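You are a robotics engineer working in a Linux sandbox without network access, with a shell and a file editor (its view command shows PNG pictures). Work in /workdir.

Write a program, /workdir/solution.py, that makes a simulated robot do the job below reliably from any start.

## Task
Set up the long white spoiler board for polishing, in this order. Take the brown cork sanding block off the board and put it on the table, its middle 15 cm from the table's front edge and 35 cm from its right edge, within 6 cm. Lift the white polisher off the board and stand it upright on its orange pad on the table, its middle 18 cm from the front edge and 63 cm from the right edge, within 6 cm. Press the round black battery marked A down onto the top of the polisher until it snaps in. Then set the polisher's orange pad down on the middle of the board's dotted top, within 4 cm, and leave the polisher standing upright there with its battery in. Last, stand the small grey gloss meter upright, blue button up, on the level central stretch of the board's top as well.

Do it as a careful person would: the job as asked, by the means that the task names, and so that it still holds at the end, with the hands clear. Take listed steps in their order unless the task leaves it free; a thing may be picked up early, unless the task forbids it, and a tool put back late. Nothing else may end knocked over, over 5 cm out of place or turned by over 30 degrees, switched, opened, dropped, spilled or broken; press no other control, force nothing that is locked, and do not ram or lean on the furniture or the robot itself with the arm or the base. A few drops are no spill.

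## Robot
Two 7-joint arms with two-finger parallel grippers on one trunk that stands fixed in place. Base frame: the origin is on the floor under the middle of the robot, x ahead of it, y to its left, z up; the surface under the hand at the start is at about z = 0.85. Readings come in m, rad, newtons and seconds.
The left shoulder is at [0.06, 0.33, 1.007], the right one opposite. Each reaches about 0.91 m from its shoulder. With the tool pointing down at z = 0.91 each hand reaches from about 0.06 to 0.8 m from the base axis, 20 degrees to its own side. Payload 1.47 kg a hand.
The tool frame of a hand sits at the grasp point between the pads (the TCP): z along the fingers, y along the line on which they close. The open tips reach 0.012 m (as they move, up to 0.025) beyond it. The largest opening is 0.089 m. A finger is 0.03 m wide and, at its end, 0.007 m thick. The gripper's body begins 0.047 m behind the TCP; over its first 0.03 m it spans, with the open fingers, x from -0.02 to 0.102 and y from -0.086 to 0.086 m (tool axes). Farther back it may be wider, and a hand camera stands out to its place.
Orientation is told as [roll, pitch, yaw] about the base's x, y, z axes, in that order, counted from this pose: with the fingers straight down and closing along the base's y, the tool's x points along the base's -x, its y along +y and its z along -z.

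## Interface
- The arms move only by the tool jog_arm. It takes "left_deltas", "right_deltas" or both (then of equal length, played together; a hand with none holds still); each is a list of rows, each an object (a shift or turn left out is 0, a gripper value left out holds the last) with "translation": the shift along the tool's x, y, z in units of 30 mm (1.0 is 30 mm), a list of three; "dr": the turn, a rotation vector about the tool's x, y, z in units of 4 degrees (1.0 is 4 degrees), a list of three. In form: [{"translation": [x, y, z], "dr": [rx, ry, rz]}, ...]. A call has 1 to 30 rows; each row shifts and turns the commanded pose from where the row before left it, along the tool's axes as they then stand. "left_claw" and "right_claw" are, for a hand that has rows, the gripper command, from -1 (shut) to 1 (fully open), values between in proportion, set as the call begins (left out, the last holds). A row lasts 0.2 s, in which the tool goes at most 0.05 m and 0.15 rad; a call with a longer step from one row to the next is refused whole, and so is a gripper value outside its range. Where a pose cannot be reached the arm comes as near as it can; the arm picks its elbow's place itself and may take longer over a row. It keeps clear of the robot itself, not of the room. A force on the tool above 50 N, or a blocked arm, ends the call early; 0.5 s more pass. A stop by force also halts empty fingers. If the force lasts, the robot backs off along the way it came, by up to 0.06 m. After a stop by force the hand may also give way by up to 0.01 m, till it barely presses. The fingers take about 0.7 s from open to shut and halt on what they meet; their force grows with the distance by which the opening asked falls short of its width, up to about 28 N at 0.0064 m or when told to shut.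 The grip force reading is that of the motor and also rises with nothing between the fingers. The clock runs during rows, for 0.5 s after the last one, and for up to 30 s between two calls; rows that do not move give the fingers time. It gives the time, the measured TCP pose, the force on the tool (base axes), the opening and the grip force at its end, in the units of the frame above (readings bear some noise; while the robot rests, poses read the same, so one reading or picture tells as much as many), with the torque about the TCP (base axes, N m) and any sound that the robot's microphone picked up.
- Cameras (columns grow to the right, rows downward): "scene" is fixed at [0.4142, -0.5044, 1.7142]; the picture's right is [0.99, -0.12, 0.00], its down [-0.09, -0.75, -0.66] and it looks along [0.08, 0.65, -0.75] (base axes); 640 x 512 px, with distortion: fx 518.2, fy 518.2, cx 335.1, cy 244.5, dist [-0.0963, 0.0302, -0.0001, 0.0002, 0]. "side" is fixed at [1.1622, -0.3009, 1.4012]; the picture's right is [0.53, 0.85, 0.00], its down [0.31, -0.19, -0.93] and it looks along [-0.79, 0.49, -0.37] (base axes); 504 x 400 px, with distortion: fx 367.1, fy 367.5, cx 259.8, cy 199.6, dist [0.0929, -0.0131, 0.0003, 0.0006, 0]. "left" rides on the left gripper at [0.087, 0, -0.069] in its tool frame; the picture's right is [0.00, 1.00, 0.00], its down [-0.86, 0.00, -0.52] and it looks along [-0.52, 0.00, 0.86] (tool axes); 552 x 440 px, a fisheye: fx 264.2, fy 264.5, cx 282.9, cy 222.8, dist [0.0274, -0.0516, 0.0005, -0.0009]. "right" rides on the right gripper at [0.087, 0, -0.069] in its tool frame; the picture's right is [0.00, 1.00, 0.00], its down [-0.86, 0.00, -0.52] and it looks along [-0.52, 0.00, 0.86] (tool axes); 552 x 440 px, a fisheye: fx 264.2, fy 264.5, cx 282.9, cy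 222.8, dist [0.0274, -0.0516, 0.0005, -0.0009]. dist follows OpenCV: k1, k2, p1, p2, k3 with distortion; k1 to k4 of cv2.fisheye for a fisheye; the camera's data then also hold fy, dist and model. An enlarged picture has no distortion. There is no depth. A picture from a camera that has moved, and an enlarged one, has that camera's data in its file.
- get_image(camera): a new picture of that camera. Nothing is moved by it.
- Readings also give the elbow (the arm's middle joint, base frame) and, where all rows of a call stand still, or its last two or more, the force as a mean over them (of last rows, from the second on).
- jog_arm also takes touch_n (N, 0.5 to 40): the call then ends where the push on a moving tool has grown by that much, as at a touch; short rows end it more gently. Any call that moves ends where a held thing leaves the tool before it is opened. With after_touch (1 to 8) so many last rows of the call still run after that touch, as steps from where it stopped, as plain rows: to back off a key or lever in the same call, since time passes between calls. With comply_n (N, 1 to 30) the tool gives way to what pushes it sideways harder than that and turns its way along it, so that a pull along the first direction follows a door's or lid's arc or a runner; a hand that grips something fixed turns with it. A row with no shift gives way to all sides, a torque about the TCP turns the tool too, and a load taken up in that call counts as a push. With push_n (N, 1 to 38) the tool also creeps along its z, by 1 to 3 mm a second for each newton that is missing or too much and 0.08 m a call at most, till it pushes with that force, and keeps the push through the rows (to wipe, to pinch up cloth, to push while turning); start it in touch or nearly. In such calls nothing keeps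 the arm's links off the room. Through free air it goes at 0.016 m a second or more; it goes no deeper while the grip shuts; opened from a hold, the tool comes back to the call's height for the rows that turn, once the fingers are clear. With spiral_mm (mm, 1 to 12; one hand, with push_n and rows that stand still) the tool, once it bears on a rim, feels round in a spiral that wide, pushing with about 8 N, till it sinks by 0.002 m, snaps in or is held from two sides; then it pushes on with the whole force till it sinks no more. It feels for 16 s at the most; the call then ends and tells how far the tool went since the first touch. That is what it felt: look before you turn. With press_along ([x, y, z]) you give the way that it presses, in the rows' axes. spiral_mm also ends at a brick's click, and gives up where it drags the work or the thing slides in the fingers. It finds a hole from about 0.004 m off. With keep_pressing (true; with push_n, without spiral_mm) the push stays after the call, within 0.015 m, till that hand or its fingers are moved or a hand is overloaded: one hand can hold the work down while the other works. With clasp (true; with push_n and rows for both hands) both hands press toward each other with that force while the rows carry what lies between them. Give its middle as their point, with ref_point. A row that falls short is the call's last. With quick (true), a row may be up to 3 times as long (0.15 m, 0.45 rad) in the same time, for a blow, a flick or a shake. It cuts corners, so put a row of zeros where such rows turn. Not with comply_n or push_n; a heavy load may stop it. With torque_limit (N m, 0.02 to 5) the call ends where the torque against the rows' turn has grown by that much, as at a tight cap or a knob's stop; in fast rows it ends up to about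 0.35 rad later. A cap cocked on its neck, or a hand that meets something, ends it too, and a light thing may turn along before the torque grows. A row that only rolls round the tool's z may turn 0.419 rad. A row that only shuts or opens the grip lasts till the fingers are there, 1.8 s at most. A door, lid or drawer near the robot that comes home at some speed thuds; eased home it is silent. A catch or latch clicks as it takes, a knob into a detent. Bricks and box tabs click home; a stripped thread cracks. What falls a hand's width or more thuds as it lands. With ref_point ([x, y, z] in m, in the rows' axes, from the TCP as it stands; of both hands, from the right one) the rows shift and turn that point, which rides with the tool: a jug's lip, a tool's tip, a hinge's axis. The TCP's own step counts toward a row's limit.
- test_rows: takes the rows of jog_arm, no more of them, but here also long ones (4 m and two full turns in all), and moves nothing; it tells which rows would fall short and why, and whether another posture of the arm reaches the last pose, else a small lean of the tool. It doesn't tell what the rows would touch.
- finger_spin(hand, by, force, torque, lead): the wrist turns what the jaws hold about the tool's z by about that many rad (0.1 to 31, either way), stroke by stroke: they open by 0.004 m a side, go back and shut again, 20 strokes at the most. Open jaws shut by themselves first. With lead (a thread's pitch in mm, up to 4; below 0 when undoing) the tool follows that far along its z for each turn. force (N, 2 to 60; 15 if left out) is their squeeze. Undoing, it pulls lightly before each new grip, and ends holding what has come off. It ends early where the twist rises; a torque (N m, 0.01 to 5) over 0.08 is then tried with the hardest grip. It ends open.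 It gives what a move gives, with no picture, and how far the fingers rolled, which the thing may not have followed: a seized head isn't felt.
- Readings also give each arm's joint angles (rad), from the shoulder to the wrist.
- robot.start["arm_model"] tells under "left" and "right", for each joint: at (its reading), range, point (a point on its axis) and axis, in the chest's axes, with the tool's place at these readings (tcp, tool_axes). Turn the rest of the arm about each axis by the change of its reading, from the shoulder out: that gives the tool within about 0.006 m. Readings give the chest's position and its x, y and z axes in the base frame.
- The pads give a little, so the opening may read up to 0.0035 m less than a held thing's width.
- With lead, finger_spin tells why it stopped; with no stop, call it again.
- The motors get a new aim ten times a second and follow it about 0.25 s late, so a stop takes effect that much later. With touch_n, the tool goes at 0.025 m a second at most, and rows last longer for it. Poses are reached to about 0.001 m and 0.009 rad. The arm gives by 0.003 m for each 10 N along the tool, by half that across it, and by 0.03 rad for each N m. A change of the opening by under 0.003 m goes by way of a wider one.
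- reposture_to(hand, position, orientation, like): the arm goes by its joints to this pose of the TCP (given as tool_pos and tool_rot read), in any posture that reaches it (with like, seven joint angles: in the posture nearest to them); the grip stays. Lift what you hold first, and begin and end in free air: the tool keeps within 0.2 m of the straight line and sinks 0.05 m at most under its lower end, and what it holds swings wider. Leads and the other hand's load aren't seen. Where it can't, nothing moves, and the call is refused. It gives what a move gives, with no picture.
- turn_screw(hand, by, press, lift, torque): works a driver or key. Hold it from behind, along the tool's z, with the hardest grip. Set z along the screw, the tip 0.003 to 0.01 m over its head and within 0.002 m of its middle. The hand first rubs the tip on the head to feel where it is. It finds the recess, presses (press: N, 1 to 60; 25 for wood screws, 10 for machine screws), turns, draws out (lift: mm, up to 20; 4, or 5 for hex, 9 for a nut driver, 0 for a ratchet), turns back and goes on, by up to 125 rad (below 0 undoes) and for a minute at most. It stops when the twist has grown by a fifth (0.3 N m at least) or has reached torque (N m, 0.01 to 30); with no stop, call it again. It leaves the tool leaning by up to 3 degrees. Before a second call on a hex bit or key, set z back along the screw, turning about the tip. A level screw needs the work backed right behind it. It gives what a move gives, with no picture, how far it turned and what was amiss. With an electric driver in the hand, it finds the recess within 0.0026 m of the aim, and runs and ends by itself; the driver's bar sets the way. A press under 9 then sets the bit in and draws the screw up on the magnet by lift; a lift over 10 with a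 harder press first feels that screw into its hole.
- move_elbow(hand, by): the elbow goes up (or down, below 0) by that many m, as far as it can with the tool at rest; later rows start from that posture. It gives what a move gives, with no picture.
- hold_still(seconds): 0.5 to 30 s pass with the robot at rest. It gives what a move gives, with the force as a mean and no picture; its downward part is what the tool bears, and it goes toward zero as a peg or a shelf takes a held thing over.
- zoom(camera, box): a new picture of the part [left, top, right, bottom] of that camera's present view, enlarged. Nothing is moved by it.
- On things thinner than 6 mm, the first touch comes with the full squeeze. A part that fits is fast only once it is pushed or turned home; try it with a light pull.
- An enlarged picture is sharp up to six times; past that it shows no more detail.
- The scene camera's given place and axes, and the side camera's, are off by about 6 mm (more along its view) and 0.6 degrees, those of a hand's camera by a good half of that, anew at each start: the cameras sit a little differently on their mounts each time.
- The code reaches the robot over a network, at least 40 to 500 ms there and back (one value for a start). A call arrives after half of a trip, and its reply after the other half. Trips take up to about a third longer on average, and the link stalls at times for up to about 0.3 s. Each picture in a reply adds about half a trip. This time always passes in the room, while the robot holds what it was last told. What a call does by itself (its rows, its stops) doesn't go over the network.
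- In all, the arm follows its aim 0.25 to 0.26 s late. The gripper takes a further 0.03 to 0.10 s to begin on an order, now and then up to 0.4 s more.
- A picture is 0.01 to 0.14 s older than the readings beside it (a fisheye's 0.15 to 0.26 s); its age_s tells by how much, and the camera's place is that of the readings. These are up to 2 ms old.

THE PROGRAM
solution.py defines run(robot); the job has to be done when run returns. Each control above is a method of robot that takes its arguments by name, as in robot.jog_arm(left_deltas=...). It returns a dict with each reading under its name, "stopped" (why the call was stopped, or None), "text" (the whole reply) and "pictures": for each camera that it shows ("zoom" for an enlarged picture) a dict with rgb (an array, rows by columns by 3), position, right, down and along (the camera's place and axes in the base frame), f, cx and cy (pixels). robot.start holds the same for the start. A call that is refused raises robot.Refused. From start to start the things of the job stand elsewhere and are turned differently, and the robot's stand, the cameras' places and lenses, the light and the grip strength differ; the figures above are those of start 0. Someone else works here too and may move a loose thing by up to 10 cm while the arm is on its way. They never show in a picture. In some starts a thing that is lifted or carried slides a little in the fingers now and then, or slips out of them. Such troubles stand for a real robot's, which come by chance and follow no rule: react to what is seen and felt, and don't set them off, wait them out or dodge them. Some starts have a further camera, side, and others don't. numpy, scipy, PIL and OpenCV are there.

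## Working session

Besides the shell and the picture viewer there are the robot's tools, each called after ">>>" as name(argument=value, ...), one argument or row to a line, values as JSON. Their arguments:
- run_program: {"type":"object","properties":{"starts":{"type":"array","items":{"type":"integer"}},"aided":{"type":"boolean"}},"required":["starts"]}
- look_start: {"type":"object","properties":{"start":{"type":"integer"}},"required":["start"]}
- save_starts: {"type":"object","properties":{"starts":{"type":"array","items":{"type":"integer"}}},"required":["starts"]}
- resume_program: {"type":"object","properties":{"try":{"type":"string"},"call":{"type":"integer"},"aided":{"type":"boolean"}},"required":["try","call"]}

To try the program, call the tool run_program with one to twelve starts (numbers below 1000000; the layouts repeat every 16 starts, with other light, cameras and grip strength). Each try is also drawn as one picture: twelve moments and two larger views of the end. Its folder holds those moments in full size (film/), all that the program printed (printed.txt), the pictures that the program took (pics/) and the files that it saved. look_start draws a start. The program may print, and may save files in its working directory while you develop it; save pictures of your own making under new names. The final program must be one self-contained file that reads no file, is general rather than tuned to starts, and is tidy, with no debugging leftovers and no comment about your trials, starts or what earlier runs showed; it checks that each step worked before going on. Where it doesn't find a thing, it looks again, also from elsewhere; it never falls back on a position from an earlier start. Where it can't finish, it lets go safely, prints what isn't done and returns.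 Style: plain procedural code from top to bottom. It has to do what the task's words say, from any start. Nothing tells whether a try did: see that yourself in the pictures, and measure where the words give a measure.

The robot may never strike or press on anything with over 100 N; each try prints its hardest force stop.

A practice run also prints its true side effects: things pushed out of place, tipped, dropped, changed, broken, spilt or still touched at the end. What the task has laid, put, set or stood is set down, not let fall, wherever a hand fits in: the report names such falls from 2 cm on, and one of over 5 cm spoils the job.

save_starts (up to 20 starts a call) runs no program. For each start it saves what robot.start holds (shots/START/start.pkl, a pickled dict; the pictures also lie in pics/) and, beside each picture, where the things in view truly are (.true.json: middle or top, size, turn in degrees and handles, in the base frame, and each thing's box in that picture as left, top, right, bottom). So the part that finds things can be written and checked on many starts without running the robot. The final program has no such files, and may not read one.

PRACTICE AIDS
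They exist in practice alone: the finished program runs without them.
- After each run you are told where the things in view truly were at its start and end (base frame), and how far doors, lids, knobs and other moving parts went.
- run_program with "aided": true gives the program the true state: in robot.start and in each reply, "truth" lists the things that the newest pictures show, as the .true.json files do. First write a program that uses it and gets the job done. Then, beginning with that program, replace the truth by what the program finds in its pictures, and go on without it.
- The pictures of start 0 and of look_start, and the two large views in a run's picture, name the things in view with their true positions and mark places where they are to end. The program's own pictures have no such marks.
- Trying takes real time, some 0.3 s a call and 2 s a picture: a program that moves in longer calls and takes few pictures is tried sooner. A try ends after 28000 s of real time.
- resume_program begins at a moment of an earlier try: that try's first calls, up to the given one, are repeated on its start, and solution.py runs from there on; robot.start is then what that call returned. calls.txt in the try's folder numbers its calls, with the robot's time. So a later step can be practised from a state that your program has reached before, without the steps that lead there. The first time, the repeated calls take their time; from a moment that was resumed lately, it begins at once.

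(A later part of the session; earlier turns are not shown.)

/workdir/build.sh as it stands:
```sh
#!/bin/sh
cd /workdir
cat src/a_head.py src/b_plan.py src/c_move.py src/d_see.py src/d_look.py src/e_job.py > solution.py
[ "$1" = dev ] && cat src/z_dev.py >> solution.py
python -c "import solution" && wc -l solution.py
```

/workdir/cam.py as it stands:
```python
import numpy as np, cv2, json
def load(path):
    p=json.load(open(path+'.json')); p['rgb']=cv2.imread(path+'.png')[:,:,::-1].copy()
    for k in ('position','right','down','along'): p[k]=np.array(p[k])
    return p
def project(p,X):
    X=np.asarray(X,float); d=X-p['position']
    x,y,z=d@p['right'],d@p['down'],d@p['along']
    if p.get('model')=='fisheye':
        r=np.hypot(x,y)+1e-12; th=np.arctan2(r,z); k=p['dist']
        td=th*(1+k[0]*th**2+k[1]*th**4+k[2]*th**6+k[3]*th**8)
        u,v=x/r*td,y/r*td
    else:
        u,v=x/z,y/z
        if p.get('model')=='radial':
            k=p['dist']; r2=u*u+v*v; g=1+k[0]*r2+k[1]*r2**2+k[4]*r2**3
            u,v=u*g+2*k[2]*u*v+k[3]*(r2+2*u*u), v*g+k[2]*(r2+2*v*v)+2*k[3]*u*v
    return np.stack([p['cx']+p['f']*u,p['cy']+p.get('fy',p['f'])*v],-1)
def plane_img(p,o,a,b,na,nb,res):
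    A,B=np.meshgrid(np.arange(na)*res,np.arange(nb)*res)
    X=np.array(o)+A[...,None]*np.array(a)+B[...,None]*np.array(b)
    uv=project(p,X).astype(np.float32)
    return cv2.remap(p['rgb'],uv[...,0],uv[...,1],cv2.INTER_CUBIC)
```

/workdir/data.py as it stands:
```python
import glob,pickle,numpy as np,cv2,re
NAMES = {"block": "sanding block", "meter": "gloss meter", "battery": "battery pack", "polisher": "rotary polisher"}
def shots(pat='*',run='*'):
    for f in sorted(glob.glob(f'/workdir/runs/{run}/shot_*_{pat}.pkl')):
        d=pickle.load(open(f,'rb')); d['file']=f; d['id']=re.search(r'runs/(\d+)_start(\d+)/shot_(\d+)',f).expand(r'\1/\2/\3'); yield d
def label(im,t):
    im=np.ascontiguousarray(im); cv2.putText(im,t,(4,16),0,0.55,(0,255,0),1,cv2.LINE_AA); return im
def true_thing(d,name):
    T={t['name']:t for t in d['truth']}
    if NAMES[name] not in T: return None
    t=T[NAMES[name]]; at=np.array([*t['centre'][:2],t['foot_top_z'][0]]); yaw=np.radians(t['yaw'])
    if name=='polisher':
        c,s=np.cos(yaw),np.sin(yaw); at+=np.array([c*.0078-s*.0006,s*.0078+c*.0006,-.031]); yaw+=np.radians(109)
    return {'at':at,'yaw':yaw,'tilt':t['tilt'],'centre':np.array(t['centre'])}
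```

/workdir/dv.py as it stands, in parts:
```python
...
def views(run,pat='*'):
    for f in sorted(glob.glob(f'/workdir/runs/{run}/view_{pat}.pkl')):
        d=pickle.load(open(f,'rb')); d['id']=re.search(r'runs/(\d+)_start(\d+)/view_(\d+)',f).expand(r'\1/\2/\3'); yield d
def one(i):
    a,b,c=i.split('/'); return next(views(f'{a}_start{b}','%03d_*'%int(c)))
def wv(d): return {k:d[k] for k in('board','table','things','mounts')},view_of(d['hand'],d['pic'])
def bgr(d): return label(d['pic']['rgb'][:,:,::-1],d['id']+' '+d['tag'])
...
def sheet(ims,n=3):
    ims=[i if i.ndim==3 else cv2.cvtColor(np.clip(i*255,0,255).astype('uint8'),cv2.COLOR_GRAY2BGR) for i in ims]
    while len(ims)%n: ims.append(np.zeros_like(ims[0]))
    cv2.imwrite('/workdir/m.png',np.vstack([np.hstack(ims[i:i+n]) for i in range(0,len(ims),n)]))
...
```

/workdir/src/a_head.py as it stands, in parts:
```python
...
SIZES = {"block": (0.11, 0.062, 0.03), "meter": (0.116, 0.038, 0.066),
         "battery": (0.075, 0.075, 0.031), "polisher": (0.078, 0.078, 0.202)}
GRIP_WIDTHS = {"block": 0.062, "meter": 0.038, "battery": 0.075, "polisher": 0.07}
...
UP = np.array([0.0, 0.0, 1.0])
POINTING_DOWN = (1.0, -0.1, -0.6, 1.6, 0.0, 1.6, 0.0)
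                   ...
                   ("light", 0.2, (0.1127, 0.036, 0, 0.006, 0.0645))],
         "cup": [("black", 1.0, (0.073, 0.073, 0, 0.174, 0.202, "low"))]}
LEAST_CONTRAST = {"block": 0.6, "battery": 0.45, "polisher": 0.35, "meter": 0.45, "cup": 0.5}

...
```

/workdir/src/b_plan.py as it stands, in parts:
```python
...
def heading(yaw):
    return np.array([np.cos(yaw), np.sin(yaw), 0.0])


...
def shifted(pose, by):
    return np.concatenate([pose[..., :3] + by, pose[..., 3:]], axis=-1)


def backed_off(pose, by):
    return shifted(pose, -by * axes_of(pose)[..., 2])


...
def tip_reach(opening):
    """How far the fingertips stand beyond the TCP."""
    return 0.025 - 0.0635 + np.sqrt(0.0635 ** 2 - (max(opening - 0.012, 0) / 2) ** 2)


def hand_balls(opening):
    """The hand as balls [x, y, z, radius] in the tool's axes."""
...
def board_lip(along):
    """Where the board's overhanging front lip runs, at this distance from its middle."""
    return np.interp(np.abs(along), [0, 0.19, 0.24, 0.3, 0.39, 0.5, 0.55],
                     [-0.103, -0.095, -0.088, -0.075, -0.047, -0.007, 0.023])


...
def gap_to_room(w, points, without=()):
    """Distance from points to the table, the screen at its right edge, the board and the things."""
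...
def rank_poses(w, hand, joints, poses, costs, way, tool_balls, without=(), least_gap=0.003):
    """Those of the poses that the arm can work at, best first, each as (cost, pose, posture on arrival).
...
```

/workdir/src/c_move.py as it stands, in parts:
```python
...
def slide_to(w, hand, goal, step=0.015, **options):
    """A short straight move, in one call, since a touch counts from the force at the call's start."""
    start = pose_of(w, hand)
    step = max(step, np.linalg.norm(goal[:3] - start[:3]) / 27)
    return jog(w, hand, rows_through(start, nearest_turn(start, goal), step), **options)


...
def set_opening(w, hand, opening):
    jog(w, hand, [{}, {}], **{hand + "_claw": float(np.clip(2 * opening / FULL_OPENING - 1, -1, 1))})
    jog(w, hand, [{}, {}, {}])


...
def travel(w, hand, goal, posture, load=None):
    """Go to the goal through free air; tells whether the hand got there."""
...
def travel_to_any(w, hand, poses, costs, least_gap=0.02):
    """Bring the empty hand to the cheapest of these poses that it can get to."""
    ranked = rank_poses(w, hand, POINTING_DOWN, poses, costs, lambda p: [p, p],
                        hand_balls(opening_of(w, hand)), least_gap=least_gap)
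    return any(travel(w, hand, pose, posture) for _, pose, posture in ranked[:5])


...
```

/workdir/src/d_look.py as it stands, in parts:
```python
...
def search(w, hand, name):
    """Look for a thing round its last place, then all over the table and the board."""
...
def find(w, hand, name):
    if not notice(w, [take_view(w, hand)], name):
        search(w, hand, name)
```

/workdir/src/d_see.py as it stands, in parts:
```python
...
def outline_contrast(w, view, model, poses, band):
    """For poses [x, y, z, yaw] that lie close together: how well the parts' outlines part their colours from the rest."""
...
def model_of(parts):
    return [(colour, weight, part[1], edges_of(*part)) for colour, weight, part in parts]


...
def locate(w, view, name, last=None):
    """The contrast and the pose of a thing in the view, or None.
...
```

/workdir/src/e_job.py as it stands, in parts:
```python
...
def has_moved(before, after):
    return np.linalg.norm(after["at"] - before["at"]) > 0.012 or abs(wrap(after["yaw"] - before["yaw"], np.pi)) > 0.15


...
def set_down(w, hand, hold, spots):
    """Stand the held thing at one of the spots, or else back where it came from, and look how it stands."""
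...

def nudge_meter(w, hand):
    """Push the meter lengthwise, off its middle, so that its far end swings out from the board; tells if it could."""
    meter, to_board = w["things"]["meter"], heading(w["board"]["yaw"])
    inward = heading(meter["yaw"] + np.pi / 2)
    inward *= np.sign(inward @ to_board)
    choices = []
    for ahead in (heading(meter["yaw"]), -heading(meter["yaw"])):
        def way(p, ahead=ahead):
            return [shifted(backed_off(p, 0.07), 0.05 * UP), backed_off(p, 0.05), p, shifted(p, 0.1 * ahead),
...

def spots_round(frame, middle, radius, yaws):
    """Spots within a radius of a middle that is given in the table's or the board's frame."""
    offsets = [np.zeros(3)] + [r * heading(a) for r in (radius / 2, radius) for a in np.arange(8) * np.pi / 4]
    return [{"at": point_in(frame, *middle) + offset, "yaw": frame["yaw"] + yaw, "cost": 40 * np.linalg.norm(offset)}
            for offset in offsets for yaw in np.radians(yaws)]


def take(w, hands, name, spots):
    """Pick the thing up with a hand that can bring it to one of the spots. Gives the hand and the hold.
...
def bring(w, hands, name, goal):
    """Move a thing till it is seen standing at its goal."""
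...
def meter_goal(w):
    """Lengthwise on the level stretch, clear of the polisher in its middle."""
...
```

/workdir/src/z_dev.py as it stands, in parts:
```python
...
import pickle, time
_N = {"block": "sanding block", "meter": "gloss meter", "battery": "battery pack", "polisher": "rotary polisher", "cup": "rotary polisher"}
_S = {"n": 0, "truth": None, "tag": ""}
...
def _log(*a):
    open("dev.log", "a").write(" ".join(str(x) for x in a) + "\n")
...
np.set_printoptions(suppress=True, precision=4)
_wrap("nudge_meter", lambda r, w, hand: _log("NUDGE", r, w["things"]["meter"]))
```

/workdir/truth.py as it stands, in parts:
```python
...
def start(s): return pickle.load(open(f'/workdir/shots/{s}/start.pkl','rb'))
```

View /workdir/runs/017_start214/film.png

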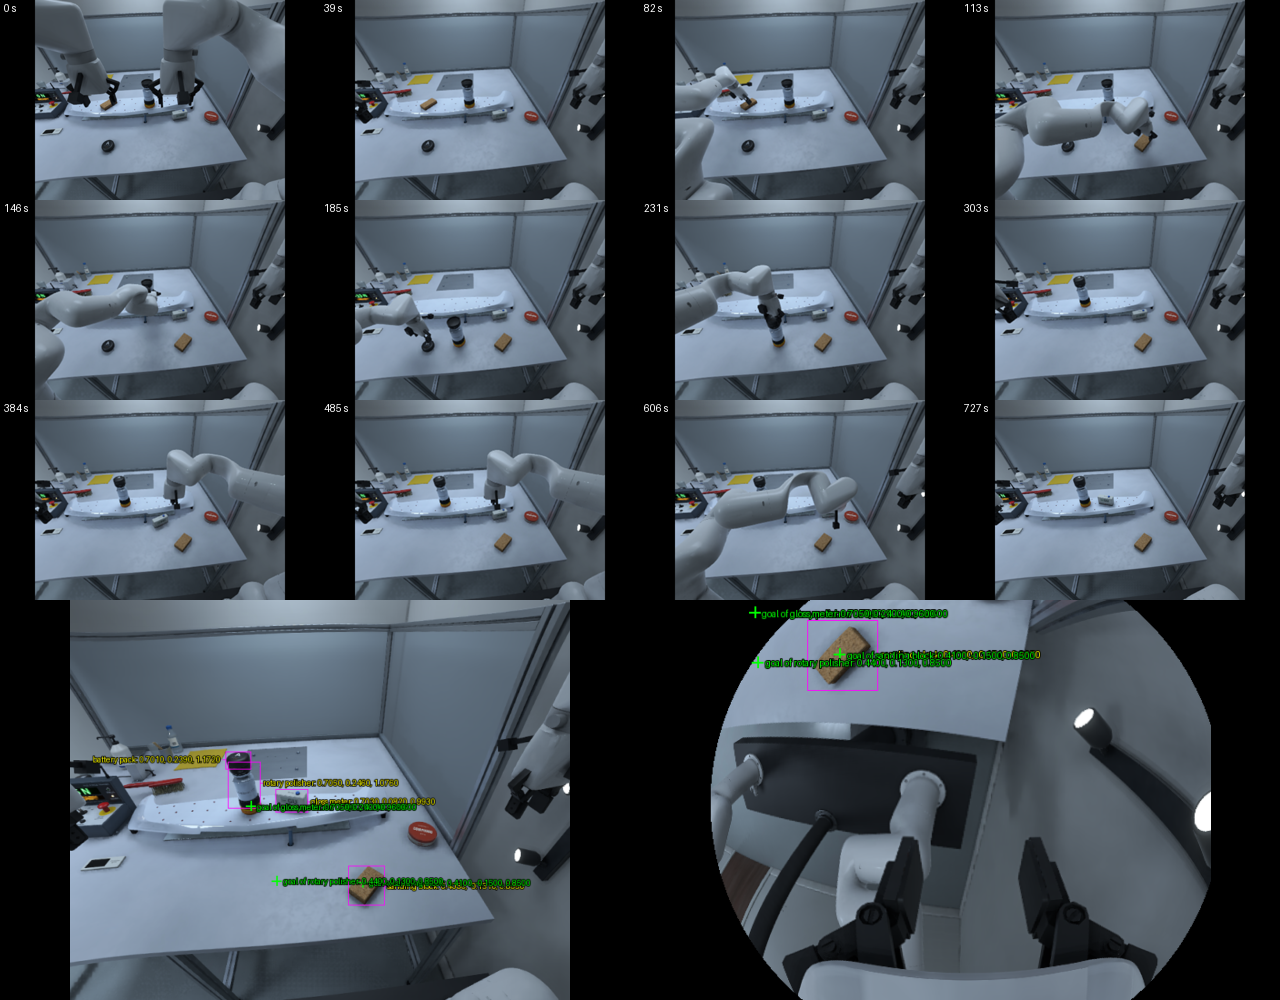

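```bash
cd /workdir && python dv.py 017/214/1 017/214/3 017/214/21 017/214/28 017/214/29 017/214/30 && grep -n "" runs/017_start214/calls.txt | sed -n 128,150p | cut -c1-160; sed -n 70,86p runs/017_start214/dev.log | cut -c1-160
```

```text
128:128 308.4 s jog_arm
129:129 313.7 s jog_arm
130:130 314.8 s hold_still
131:131 314.9 s get_image
132:132 320.2 s jog_arm
133:133 323.4 s jog_arm
134:134 329.2 s jog_arm
135:135 330.5 s jog_arm
136:136 333.1 s jog_arm
137:137 340.7 s jog_arm
138:138 341.9 s hold_still
139:139 342.0 s get_image
140:140 348.2 s jog_arm
141:141 349.4 s jog_arm
142:142 356.7 s jog_arm
143:143 357.8 s hold_still
144:144 358.0 s get_image
145:145 364.0 s jog_arm
146:146 367.2 s jog_arm
147:147 373.0 s jog_arm
148:148 374.2 s jog_arm
149:149 376.9 s jog_arm
150:150 384.4 s jog_arm
seat [ 0.4429  0.1281  1.0719 -0.002  -0.004   2.62  ]
  jog {'touch_n': 3} stopped in row 22 (left hand): the force on the tool changed None [0.4422 0.1282 1.0747] [-0.1, 0.0, -0.3] 0.0745
  jog {'push_n': 20}  snap [0.444  0.1273 1.0709] [-0.9, 0.0, 18.0] 0.0745
fast [0.4429 0.1286 1.0749]
plan left polisher 0.02 [ 0.441  0.127  0.968  0.    -1.309  0.441]
view 17 find-close_in left t=256 [ 0.375  0.096  0.998  0.007 -1.307  0.436]
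   locate polisher 0.59
  notice polisher True [0.442  0.1303 0.85  ] 15 err [-1.9  0.   1. ] 8.3 tilt 1
view 18 close_in-pick_up left t=262 [ 0.397  0.109  0.988  0.007 -1.307  0.438]
view 19 close_in-pick_up left t=267 [ 0.44   0.129  0.968  0.007 -1.307  0.431]
  jog {'touch_n': 14.7} stopped in row 26 (left hand): the force on the tool changed None [0.7031 0.239  1.0787] [0.4, 0.2, -3.0] 0.0707
view 20 find-set_down left t=295 [ 0.637  0.209  1.108 -0.01  -1.311  0.433]
   locate polisher 0.66
  notice polisher True [0.7049 0.2394 0.96  ] 16 err [1.1 1.2 1. ] 9.7 tilt 1
NOPLAN right meter 0.02 None
NOPLAN right meter 0.036 None
view 21 find-nudge_meter right t=315 [ 0.617 -0.292  0.996 -0.007  0.609 -2.353]
```

View /workdir/m.png

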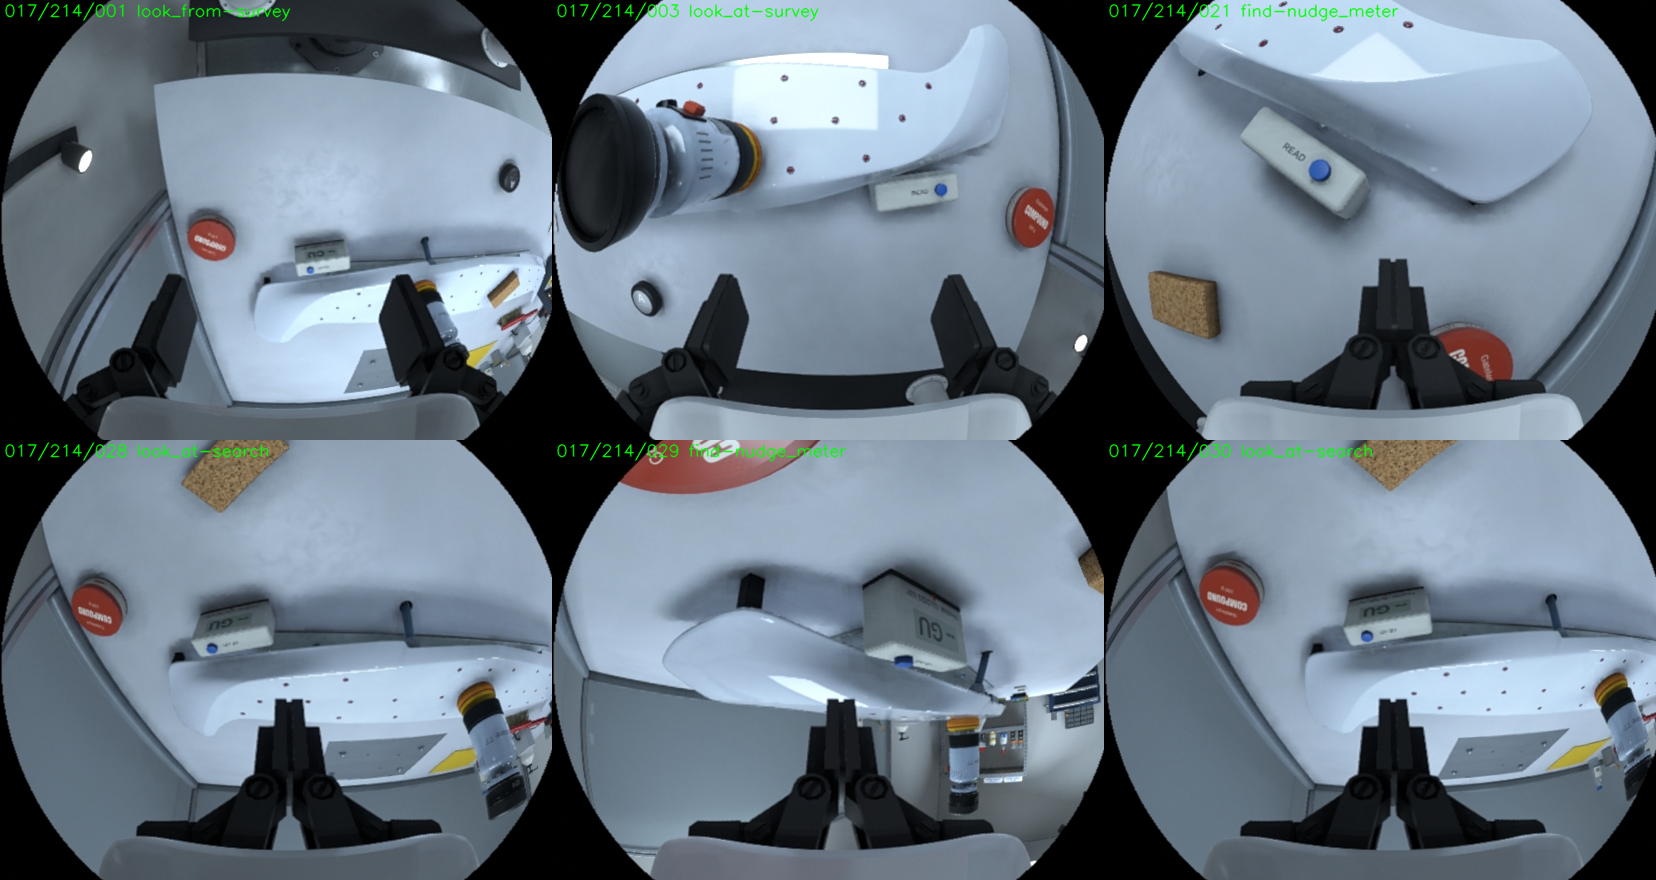

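```bash
cd /workdir && cat > t17.py <<'E'
from dv import *
import dv
ids=['017/214/1','017/214/3','017/214/21','017/214/28','017/214/30']
w=wv(one('017/214/30'))[0]
V=[wv(one(i))[1] for i in ids]
V=[V[i] for i in (0,1,3,4)]
def score(p,band=.002):
    m=model_of([("red",1.0,(p[2],p[2],0,p[3],p[4]))])
    return -sum(outline_contrast(w,v,m,np.array([[p[0],p[1],.85,0]]),band)[0] for v in V)
p=np.array([.595,-.41,.095,.025,.035])
for b in(.008,.004,.002):
    r=minimize(score,p,args=(b,),method='Nelder-Mead',options=dict(initial_simplex=np.vstack([p,p+np.eye(5)*b]),maxiter=1500)); p=r.x; print(p,r.fun)
print(w['table'])
E
python t17.py
```

```text
[ 0.594 -0.411  0.098  0.027  0.038] -3.969574496412032
[ 0.595 -0.411  0.103  0.026  0.032] -3.745423827424296
[ 0.595 -0.41   0.103  0.025  0.032] -3.319661041830742
{'at': array([ 0.256, -0.5  ,  0.85 ]), 'yaw': np.float64(-0.008726646259971648)}
```

```bash
cd /workdir && python - <<'E'
import re
p='src/a_head.py'; s=open(p).read()
s=s.replace('''"battery": (0.075, 0.075, 0.031), "polisher": (0.078, 0.078, 0.202)}''','''"battery": (0.075, 0.075, 0.031), "polisher": (0.078, 0.078, 0.202), "tin": (0.106, 0.106, 0.036)}''')
s=s.replace('''         "cup": [("black", 1.0, (0.073, 0.073, 0, 0.174, 0.202, "low"))]}''','''         "cup": [("black", 1.0, (0.073, 0.073, 0, 0.174, 0.202, "low"))],
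         "tin": [("red", 1.0, (0.101, 0.101, 0, 0.025, 0.033))]}''')
s=s.replace('"cup": 0.5}','"cup": 0.5, "tin": 0.6}')
open(p,'w').write(s)
p='src/e_job.py'; s=open(p).read()
a=s.index('def nudge_meter'); b=s.index('def spots_round')
s=s[:a]+'''def way_to_nudge(start, ahead, inward):
    """The waypoints of a push: down to the start, up to the thing's end, along and outward, and away."""
    end = shifted(start, 0.065 * ahead - 0.035 * inward)
    clear = shifted(end, -0.02 * ahead)
    return [shifted(backed_off(start, 0.07), 0.05 * UP), backed_off(start, 0.05), start, shifted(start, 0.018 * ahead),
            end, backed_off(clear, 0.01), shifted(backed_off(clear, 0.07), 0.05 * UP)]


def nudge_meter(w, hand):
    """Push one end of the meter out from the board, to make room for a finger behind it; tells if it could."""
    meter = w["things"]["meter"]
    inward = heading(meter["yaw"] + np.pi / 2)
    inward *= np.sign(inward @ heading(w["board"]["yaw"]))
    choices = []
    for ahead in (heading(meter["yaw"]), -heading(meter["yaw"])):
        starts = []
        for lean, skew in itertools.product(np.radians([45, 35]), np.radians([35, 45])):
            x, y, _ = inward * np.cos(skew) + ahead * np.sin(skew)
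            tip = meter["at"] - 0.088 * ahead + 0.005 * inward + (0.009 + 0.015 * np.sin(lean)) * UP
            starts += [backed_off(np.array([*tip, 0, pitch, np.arctan2(y, x) + turn]), tip_reach(0))
                       for pitch, turn in ((-lean, 0), (lean, np.pi))]
        far_end = meter["at"] + 0.105 * ahead + np.outer([-0.02, 0.02], inward) + np.outer([0.04, 0.06], UP)
        cost = 100 * max(0.03 - gap_to_room(w, far_end, ("meter",)).min(), 0)
        ranked = rank_poses(w, hand, POINTING_DOWN, starts, np.full(len(starts), cost),
                            lambda p: way_to_nudge(p, ahead, inward), hand_balls(0), ("meter",))
        choices += [(cost, way_to_nudge(start, ahead, inward), posture) for cost, start, posture in ranked[:3]]
    set_opening(w, hand, 0)
    for _, way, posture in sorted(choices, key=lambda choice: choice[0]):
        if travel(w, hand, way[0], posture):
            find(w, hand, "meter")
            if not has_moved(meter, w["things"]["meter"]):
                for count in range(1, 5):
                    if slide_to(w, hand, way[count], 0.004, touch_n=8):
                        break
                for pose in way[5:] if count == 4 else way[count - 1::-1]:
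                    slide_to(w, hand, pose)
                search(w, hand, "meter")
            return True
    return False


'''+s[b:]
open(p,'w').write(s)
p='src/z_dev.py'; s=open(p).read()
s=s.replace('"cup": "rotary polisher"}','"cup": "rotary polisher", "tin": "tin"}')
s=s.replace('''_log("NUDGE", r, w["things"]["meter"]))''','''_log("NUDGE", r, w["things"]["meter"]["at"], round(np.degrees(w["things"]["meter"]["yaw"]))))''')
s+='''
_run = run
def run(robot):
    if robot.start["t"] < 1: return _run(robot)
    exec(open("/workdir/resume.py").read(), globals(), {"robot": robot})
'''
open(p,'w').write(s)
E
cat > resume.py <<'E'
import pickle
d=pickle.load(open('/workdir/runs/017_start214/view_020_find-set_down.pkl','rb'))
st=pickle.load(open('/workdir/shots/6/start.pkl','rb'))
w={k:d[k] for k in('board','table','things','mounts')}; w.update(robot=robot,mapped=True,arms=st['arm_model'],now=robot.start,held=None)
w['things']['tin']={'at':np.array([.595,-.41,.85]),'yaw':0.,'size':SIZES['tin']}
bring(w,("right","left"),"meter",meter_goal(w))
E
./build.sh dev; sed -n 120,128p runs/017_start214/calls.txt
cat > t18.py <<'E'
from dv import *
import glob,os
for r in sorted(glob.glob('runs/01[2347]*')):
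    run=os.path.basename(r)
    D=list(views(run,'00[1-5]_*'))
    if len(D)<5: continue
    w=wv(D[4])[0]; w['things']={}
    f=[locate(w,wv(d)[1],'tin') for d in D[:4]]
    print(run,[x and (round(x[0],2),*((x[1][:2]-w['table']['at'][:2]).round(3).tolist())) for x in f])
E
python t18.py | sed 's/np.float64//g'
```

```text
1249 solution.py
120 289.7 s jog_arm
121 292.0 s jog_arm
122 293.6 s jog_arm
123 294.7 s hold_still
124 294.9 s get_image
125 303.0 s jog_arm
126 304.0 s jog_arm
127 307.2 s jog_arm
128 308.4 s jog_arm
012_start208 [((0.91), 0.331, 0.091), ((0.76), 0.332, 0.09), ((0.92), 0.334, 0.092), None]
012_start209 [((0.86), 0.329, 0.091), ((0.91), 0.33, 0.092), ((0.94), 0.333, 0.094), None]
012_start210 [((0.87), 0.333, 0.093), ((0.92), 0.334, 0.093), ((0.91), 0.336, 0.094), None]
012_start211 [((0.82), 0.331, 0.093), ((0.66), 0.331, 0.094), ((0.89), 0.333, 0.093), None]
012_start212 [((0.89), 0.336, 0.09), ((0.76), 0.337, 0.09), ((0.92), 0.339, 0.092), None]
012_start213 [((0.9), 0.327, 0.092), ((0.76), 0.329, 0.091), ((0.91), 0.33, 0.093), None]
013_start214 [((0.85), 0.33, 0.09), ((0.85), 0.332, 0.089), ((0.92), 0.333, 0.091), None]
013_start215 [((0.85), 0.329, 0.093), ((0.9), 0.331, 0.093), ((0.9), 0.332, 0.094), None]
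013_start216 [((0.9), 0.333, 0.091), ((0.71), 0.336, 0.093), ((0.91), 0.336, 0.094), None]
013_start218 [((0.91), 0.337, 0.091), ((0.89), 0.339, 0.09), ((0.92), 0.34, 0.093), None]
013_start219 [((0.89), 0.335, 0.091), ((0.88), 0.338, 0.089), ((0.92), 0.339, 0.091), None]
013_start220 [((0.87), 0.327, 0.091), ((0.82), 0.327, 0.09), ((0.92), 0.33, 0.094), None]
013_start221 [((0.92), 0.335, 0.091), ((0.79), 0.338, 0.091), ((0.88), 0.338, 0.093), None]
013_start222 [((0.91), 0.327, 0.092), ((0.79), 0.328, 0.091), ((0.91), 0.328, 0.093), None]
013_start223 [((0.83), 0.332, 0.091), ((0.63), 0.333, 0.091), ((0.9), 0.334, 0.092), None]
013_start224 [((0.91), 0.33, 0.091), ((0.74), 0.331, 0.091), ((0.91), 0.331, 0.092), None]
013_start225 [((0.88), 0.333, 0.092), ((0.9), 0.334, 0.092), ((0.89), 0.335, 0.093), None]
014_start214 [((0.85), 0.337, 0.09), ((0.84), 0.338, 0.09), ((0.92), 0.339, 0.091), None]
014_start220 [((0.87), 0.327, 0.092), ((0.82), 0.328, 0.091), ((0.92), 0.331, 0.094), None]
014_start326 [((0.82), 0.332, 0.091), ((0.91), 0.333, 0.091), ((0.92), 0.334, 0.092), None]
014_start327 [((0.87), 0.331, 0.092), ((0.89), 0.333, 0.091), ((0.93), 0.334, 0.094), None]
014_start328 [((0.9), 0.337, 0.09), ((0.75), 0.338, 0.091), ((0.92), 0.34, 0.092), None]
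014_start329 [((0.88), 0.328, 0.091), ((0.9), 0.329, 0.091), ((0.91), 0.331, 0.093), None]
014_start330 [((0.9), 0.334, 0.09), ((0.88), 0.336, 0.092), ((0.92), 0.336, 0.092), None]
014_start331 [((0.88), 0.337, 0.091), ((0.9), 0.339, 0.091), ((0.93), 0.34, 0.095), None]
014_start332 [((0.86), 0.334, 0.092), ((0.88), 0.336, 0.091), ((0.93), 0.336, 0.094), None]
014_start333 [((0.91), 0.332, 0.091), ((0.72), 0.333, 0.089), ((0.91), 0.334, 0.092), None]
017_start214 [((0.85), 0.337, 0.09), ((0.84), 0.338, 0.09), ((0.91), 0.339, 0.091), None]
017_start220 [((0.87), 0.327, 0.091), ((0.82), 0.329, 0.09), ((0.91), 0.33, 0.094), None]
017_start326 [((0.82), 0.332, 0.091), ((0.9), 0.334, 0.09), ((0.92), 0.335, 0.092), None]
017_start332 [((0.87), 0.328, 0.093), ((0.88), 0.33, 0.092), ((0.93), 0.331, 0.096), None]
```

>>> resume_program(
  try="017_start214",
  call=124,
  aided=true,
)

```text
start 214: the program ran to its end; ended at 449 s after 58 calls; force stops 0; side effects: none; picture: runs/018_start214/film.png
truly, at the start (base frame, m): sanding block middle [0.706, 0.368, 0.975], turned -39.0 degrees; front table strip top [0.39, 0.48, 0.85], turned -90.0 degrees; rotary polisher middle [0.68, 0.061, 1.077], turned -121.0 degrees; spoiler top top [0.705, 0.24, 0.96], turned -90.0 degrees; gloss meter middle [0.634, -0.168, 0.883], turned -80.0 degrees; battery pack middle [0.42, 0.32, 0.865], turned -90.0 degrees
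truly, at the end (base frame, m): sanding block middle [0.408, -0.152, 0.865], turned -45.0 degrees; front table strip top [0.39, 0.48, 0.85], turned -90.0 degrees; rotary polisher middle [0.705, 0.246, 1.076], turned -103.0 degrees; spoiler top top [0.705, 0.24, 0.96], turned -90.0 degrees; gloss meter middle [0.692, 0.082, 0.993], turned 69.0 degrees; read button middle [0.702, 0.108, 1.029], slid to -0.0 (shut 0.0, open 0.003); polisher switch middle [0.742, 0.23, 1.078], slid to -0.0 (shut 0.0, open 0.01); battery pack middle [0.701, 0.239, 1.172], turned -90.0 degrees; yellow backing plate middle [0.705, 0.239, 0.985], turned to 0.4 degrees (shut 0.0, open 360.0); orange polishing pad middle [0.705, 0.239, 0.969], turned -73.0 degrees
truly, parts that move: yellow backing plate turns from 0 (shut) to 360 (open) degrees: 0 at the start, 0 to 0.4 on the way, 0.4 at the end; read button slides from 0 (shut) to 3 (open) mm: -0 at the start, -0 to -0 on the way, -0 at the end; polisher switch slides from 0 (shut) to 10 (open) mm: -0 at the start, -0 to -0 on the way, -0 at the end
```

```bash
cd /workdir && cut -c1-170 runs/018_start214/dev.log; python dv.py 018/214/1 018/214/2 018/214/3 018/214/4 018/214/5 018/214/6
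```

```text
NOPLAN right meter 0.02 None
NOPLAN right meter 0.036 None
view 1 find-nudge_meter right t=313 [ 0.561 -0.052  0.988  0.002  0.786  2.712]
   locate meter 0.89
  notice meter True [ 0.6324 -0.1688  0.85  ] 280 err [-1.6 -0.8 -0. ] 0.2 tilt 0
view 2 look_at-search right t=341 [ 0.51  -0.169  1.137  0.003 -0.295 -0.002]
   locate meter 0.87
  notice meter True [ 0.6357 -0.2118  0.85  ] 289 err [-0.3  0.2 -0. ] 0.4 tilt 0
NUDGE True [ 0.6357 -0.2118  0.85  ] 289
NOPLAN right meter 0.02 None
NOPLAN right meter 0.036 None
view 3 find-nudge_meter right t=359 [ 0.551 -0.099  0.988  0.     0.787  2.696]
   locate meter 0.89
  notice meter True [ 0.6341 -0.2125  0.85  ] 290 err [-1.9 -0.5 -0. ] 0.6 tilt 0
view 4 look_at-search right t=388 [ 0.511 -0.211  1.138 -0.007 -0.298 -0.007]
   locate meter 0.87
  notice meter True [ 0.6433 -0.2545  0.85  ] 300 err [ 0.3 -0.5 -0. ] 0.7 tilt 0
NUDGE True [ 0.6433 -0.2545  0.85  ] 300
plan right meter 0.02 [ 0.641 -0.25   0.922  0.     0.524 -4.193]
view 5 find-close_in right t=410 [ 0.631 -0.232  1.002  0.003  0.522  2.094]
   locate meter 0.95
  notice meter True [ 0.6419 -0.254   0.85  ] 299 err [-1.1 -0.  -0. ] 0.3 tilt 0
view 6 close_in-pick_up right t=417 [ 0.633 -0.237  0.948 -0.005  0.525  2.082]
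view 7 close_in-pick_up right t=421 [ 0.639 -0.249  0.922  0.003  0.523  2.081]
  jog {'touch_n': 6.2} stopped in row 23 (right hand): the force on the tool change None [0.6893 0.0754 1.0324] [1.2, 0.4, -1.7] 0.0379
view 8 find-set_down right t=449 [ 0.682  0.058  1.112  0.003  0.523 -1.93 ]
   locate meter 0.9
  notice meter True [0.6917 0.0808 0.96  ] 70 err [-0.3 -1.2  0. ] 0.6 tilt 0
```

View /workdir/m.png

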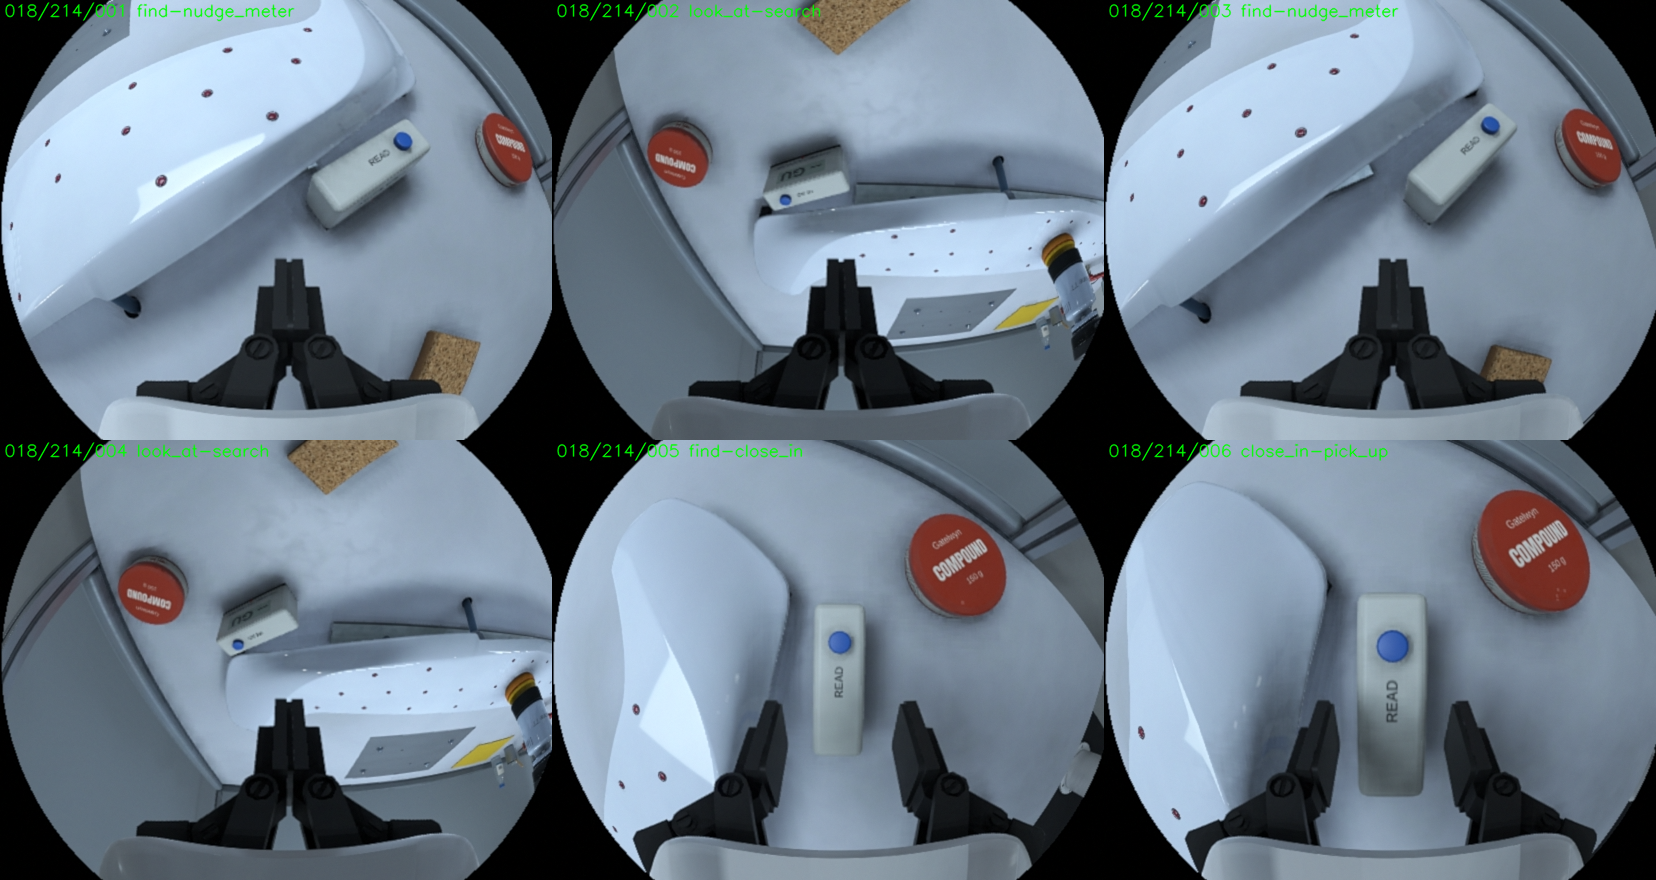

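```bash
cd /workdir && grep -n "find-set_down\|plan right" runs/017_start220/dev.log; grep get_image runs/017_start220/calls.txt | sed -n 19,21p
cat > resume.py <<'E'
import pickle
d=pickle.load(open('/workdir/runs/017_start220/view_020_find-set_down.pkl','rb'))
st=pickle.load(open('/workdir/shots/12/start.pkl','rb'))
w={k:d[k] for k in('board','table','things','mounts')}; w.update(robot=robot,mapped=True,arms=st['arm_model'],now=robot.start,held=None)
w['things']['tin']={'at':np.array([.595,-.41,.85]),'yaw':0.,'size':SIZES['tin']}
along=-.25
sl=(board_lip(abs(along)+.03)-board_lip(abs(along)-.03))/.06; yaw=np.pi/2+np.arctan(sl)
at=w['board']['at']+[board_lip(along)-.075,along,-.11]
spots=[{'at':at,'yaw':yaw,'cost':0},{'at':at,'yaw':yaw+np.pi,'cost':0}]
set_down(w,*take(w,("right","left"),"meter",spots),spots)
set_opening(w,'right',0)
inw=heading(yaw-np.pi/2)
p=backed_off(np.array([*(w['things']['meter']['at']-.045*inw+.018*UP),0,-.75,yaw-np.pi/2]),.025)
travel_to_any(w,'right',[shifted(p,.12*UP-.03*inw)],np.zeros(1))
slide_to(w,'right',p); slide_to(w,'right',shifted(p,(.017+.064)*inw),.004,touch_n=8); slide_to(w,'right',p); slide_to(w,'right',shifted(p,.12*UP-.03*inw))
search(w,'right','meter')
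_log('=========== start')
bring(w,("right","left"),"meter",meter_goal(w))
E
```

```text
48:view 8 find-set_down left t=116 [ 0.404 -0.142  0.962 -0.004  0.255  2.356]
58:view 12 find-set_down left t=174 [ 0.375  0.099  0.996  0.009 -1.305  0.435]
81:view 20 find-set_down left t=305 [ 0.637  0.207  1.107  0.    -1.319  0.438]
84:plan right meter 0.02 [ 0.53  -0.077  0.9    0.    -0.733 -4.404]
95:view 25 find-set_down right t=385 [ 0.693  0.048  1.084 -0.005 -0.733  1.234]
113 277.5 s get_image
124 304.9 s get_image
131 331.7 s get_image
```

>>> resume_program(
  try="017_start220",
  call=124,
  aided=true,
)

```text
start 220: the program ran to its end; ended at 690 s after 148 calls; force stops 0; side effects: none; picture: runs/019_start220/film.png
truly, at the start (base frame, m): sanding block middle [0.683, 0.247, 0.975], turned -22.0 degrees; front table strip top [0.39, 0.48, 0.85], turned -90.0 degrees; rotary polisher middle [0.68, 0.061, 1.077], turned -121.0 degrees; spoiler top top [0.705, 0.24, 0.96], turned -90.0 degrees; gloss meter middle [0.527, -0.071, 0.883], turned 107.0 degrees; read button middle [0.519, -0.044, 0.919], slid to -0.0 (shut 0.0, open 0.003); battery pack middle [0.42, 0.32, 0.865], turned -90.0 degrees; speed dial middle [0.715, 0.059, 1.078], turned to 50.0 degrees (shut 0.0, open 100.0)
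truly, at the end (base frame, m): sanding block middle [0.413, -0.151, 0.865], turned -44.0 degrees; front table strip top [0.39, 0.48, 0.85], turned -90.0 degrees; rotary polisher middle [0.704, 0.245, 1.076], turned -105.0 degrees; spoiler top top [0.705, 0.24, 0.96], turned -90.0 degrees; gloss meter middle [0.706, 0.08, 0.993], turned 70.0 degrees; read button middle [0.715, 0.106, 1.029], slid to -0.0 (shut 0.0, open 0.003); polisher switch middle [0.741, 0.227, 1.078], slid to -0.0 (shut 0.0, open 0.01); battery pack middle [0.7, 0.238, 1.172], turned -91.0 degrees; speed dial middle [0.739, 0.253, 1.078], turned to 50.0 degrees (shut 0.0, open 100.0); yellow backing plate middle [0.704, 0.238, 0.985], turned to -0.5 degrees (shut 0.0, open 360.0); orange polishing pad middle [0.704, 0.238, 0.969], turned -73.0 degrees
truly, parts that move: read button slides from 0 (shut) to 3 (open) mm: -0 at the start, -0 to -0 on the way, -0 at the end; speed dial turns from 0 (shut) to 100 (open) degrees: 50 at the start, 50 to 50 on the way, 50 at the end; polisher switch slides from 0 (shut) to 10 (open) mm: -0 at the start, -0 to -0 on the way, -0 at the end; yellow backing plate turns from 0 (shut) to 360 (open) degrees: 0 at the start, -0.6 to 0.2 on the way, -0.5 at the end
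```

```bash
cd /workdir && grep -v locate runs/019_start220/dev.log | cut -c1-150; python - <<'E'
from dv import *
D=[d for d in views('019_start220') if 'search' in d['tag']]
sheet([bgr(d) for d in D][:6])
E
```

```text
plan right meter 0.02 [ 0.528 -0.071  0.896  0.     0.    -1.263]
view 1 find-close_in right t=327 [ 0.53  -0.072  0.981  0.001  0.    -1.264]
  notice meter True [ 0.5277 -0.0711  0.85  ] 107 err [ 0.7 -0.1 -0. ] -0.0 tilt 0
view 2 close_in-pick_up right t=336 [ 0.528 -0.07   0.926  0.002  0.    -1.281]
view 3 close_in-pick_up right t=340 [ 0.528 -0.073  0.896  0.    -0.001 -1.272]
  jog {'touch_n': 6.2} stopped in row 23 (right hand): the force on the tool change None [ 0.5431 -0.013   0.8962] [-0.2, 0.1, -1.7] 0.0379
view 4 find-set_down right t=362 [ 0.544 -0.012  0.982  0.     0.    -1.382]
  notice meter True [ 0.5437 -0.0107  0.85  ] 101 err [ 0.7  0.3 -0. ] -0.4 tilt 0
view 5 look_at-search right t=391 [ 0.511 -0.011  1.16  -0.001 -0.001 -0.002]
  notice meter True [0.6072 0.0023 0.85  ] 103 err [ 0.2  0.3 -0. ] -0.5 tilt 0
=========== start
NOPLAN right meter 0.02 None
NOPLAN right meter 0.036 None
view 6 find-nudge_meter right t=407 [ 0.595 -0.122  0.996 -0.005  0.607 -2.312]
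  notice meter True [0.6069 0.0016 0.85  ] 102 err [-0.1 -0.4 -0. ] -1.1 tilt 0
view 7 look_at-search right t=433 [ 0.484  0.001  1.138  0.003 -0.304  0.001]
  notice meter True [0.5895 0.0424 0.85  ] 95 err [ 0.5 -0.6 -0. ] -0.2 tilt 0
NUDGE True [0.5895 0.0424 0.85  ] 95
NOPLAN right meter 0.02 None
NOPLAN right meter 0.036 None
view 8 find-nudge_meter right t=446 [ 0.566 -0.086  0.995 -0.004  0.606 -2.274]
  notice meter True [0.589  0.0423 0.85  ] 94 err [ 0.  -0.7 -0. ] -0.7 tilt 0
view 9 look_at-search right t=473 [ 0.464  0.043  1.136 -0.004 -0.303  0.002]
  notice meter True [0.577 0.086 0.85 ] 84 err [ 1. -0. -0.] 0.2 tilt 0
NUDGE True [0.577 0.086 0.85 ] 84
NOPLAN right meter 0.02 None
NOPLAN right meter 0.036 None
view 10 find-nudge_meter right t=488 [ 0.532 -0.037  0.996 -0.009  0.614 -2.461]
  notice meter True [0.5768 0.0859 0.85  ] 84 err [ 0.8 -0.1 -0. ] -0.4 tilt 0
view 11 look_at-search right t=517 [ 0.454  0.088  1.136 -0.005 -0.298  0.005]
  notice meter True [0.5724 0.1311 0.85  ] 74 err [ 0.4  0.1 -0. ] 0.3 tilt 0
NUDGE True [0.5724 0.1311 0.85  ] 74
NOPLAN right meter 0.02 None
NOPLAN right meter 0.036 None
view 12 find-nudge_meter right t=533 [ 0.502  0.027  0.996 -0.007  0.611 -2.808]
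  notice meter True [0.572  0.1312 0.85  ] 74 err [-0.   0.2 -0. ] -0.2 tilt 0
view 13 look_at-search right t=563 [ 0.449  0.132  1.136 -0.002 -0.3   -0.002]
  notice meter True [0.5776 0.1752 0.85  ] 66 err [ 0.6 -0.8 -0. ] 0.0 tilt 0
NUDGE True [0.5776 0.1752 0.85  ] 66
NOPLAN right meter 0.02 None
plan right meter 0.036 [ 0.561  0.138  0.922  0.     0.524 -1.989]
view 14 find-close_in right t=582 [ 0.553  0.12   1.002 -0.003  0.52  -1.99 ]
  notice meter True [0.5775 0.1755 0.85  ] 66 err [ 0.5 -0.5 -0. ] 0.3 tilt 0
view 15 close_in-pick_up right t=589 [ 0.555  0.124  0.95   0.009  0.525 -1.985]
view 16 close_in-pick_up right t=593 [ 0.56   0.14   0.921 -0.002  0.527 -1.979]
  jog {'touch_n': 6.2} stopped in row 23 (right hand): the force on the tool change None [ 0.4617 -0.0196  0.9224] [-0.7, -0.4, -1.9] 0.0377
view 17 find-set_down right t=618 [ 0.46  -0.039  1.002 -0.004  0.529 -1.552]
  notice meter True [0.4619 0.0197 0.85  ] 91 err [ 0.9 -0.3 -0. ] -0.1 tilt 0
plan right meter 0.02 [ 0.462  0.013  0.9    0.    -0.733 -4.696]
view 18 find-close_in right t=640 [ 0.463 -0.014  0.975 -0.004 -0.731  1.59 ]
  notice meter True [0.4615 0.0193 0.85  ] 91 err [ 0.5 -0.7 -0. ] -0.3 tilt 0
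view 19 close_in-pick_up right t=650 [ 0.461 -0.007  0.92   0.002 -0.735  1.579]
view 20 close_in-pick_up right t=653 [ 0.462  0.012  0.9    0.003 -0.735  1.588]
  DOUBT meter
view 21 find-close_in right t=659 [ 0.462 -0.014  0.975  0.003 -0.735  1.579]
  notice meter True [0.4616 0.019  0.85  ] 91 err [ 0.6 -1.  -0. ] -0.3 tilt 0
  jog {'touch_n': 6.2} stopped in row 24 (right hand): the force on the tool change None [0.7033 0.0726 1.0089] [0.2, 1.0, -2.0] 0.038
view 22 find-set_down right t=690 [ 0.695  0.046  1.085 -0.002 -0.729  1.234]
  notice meter True [0.7063 0.0798 0.96  ] 70 err [ 0.3 -0.2  0. ] 0.2 tilt 0
```

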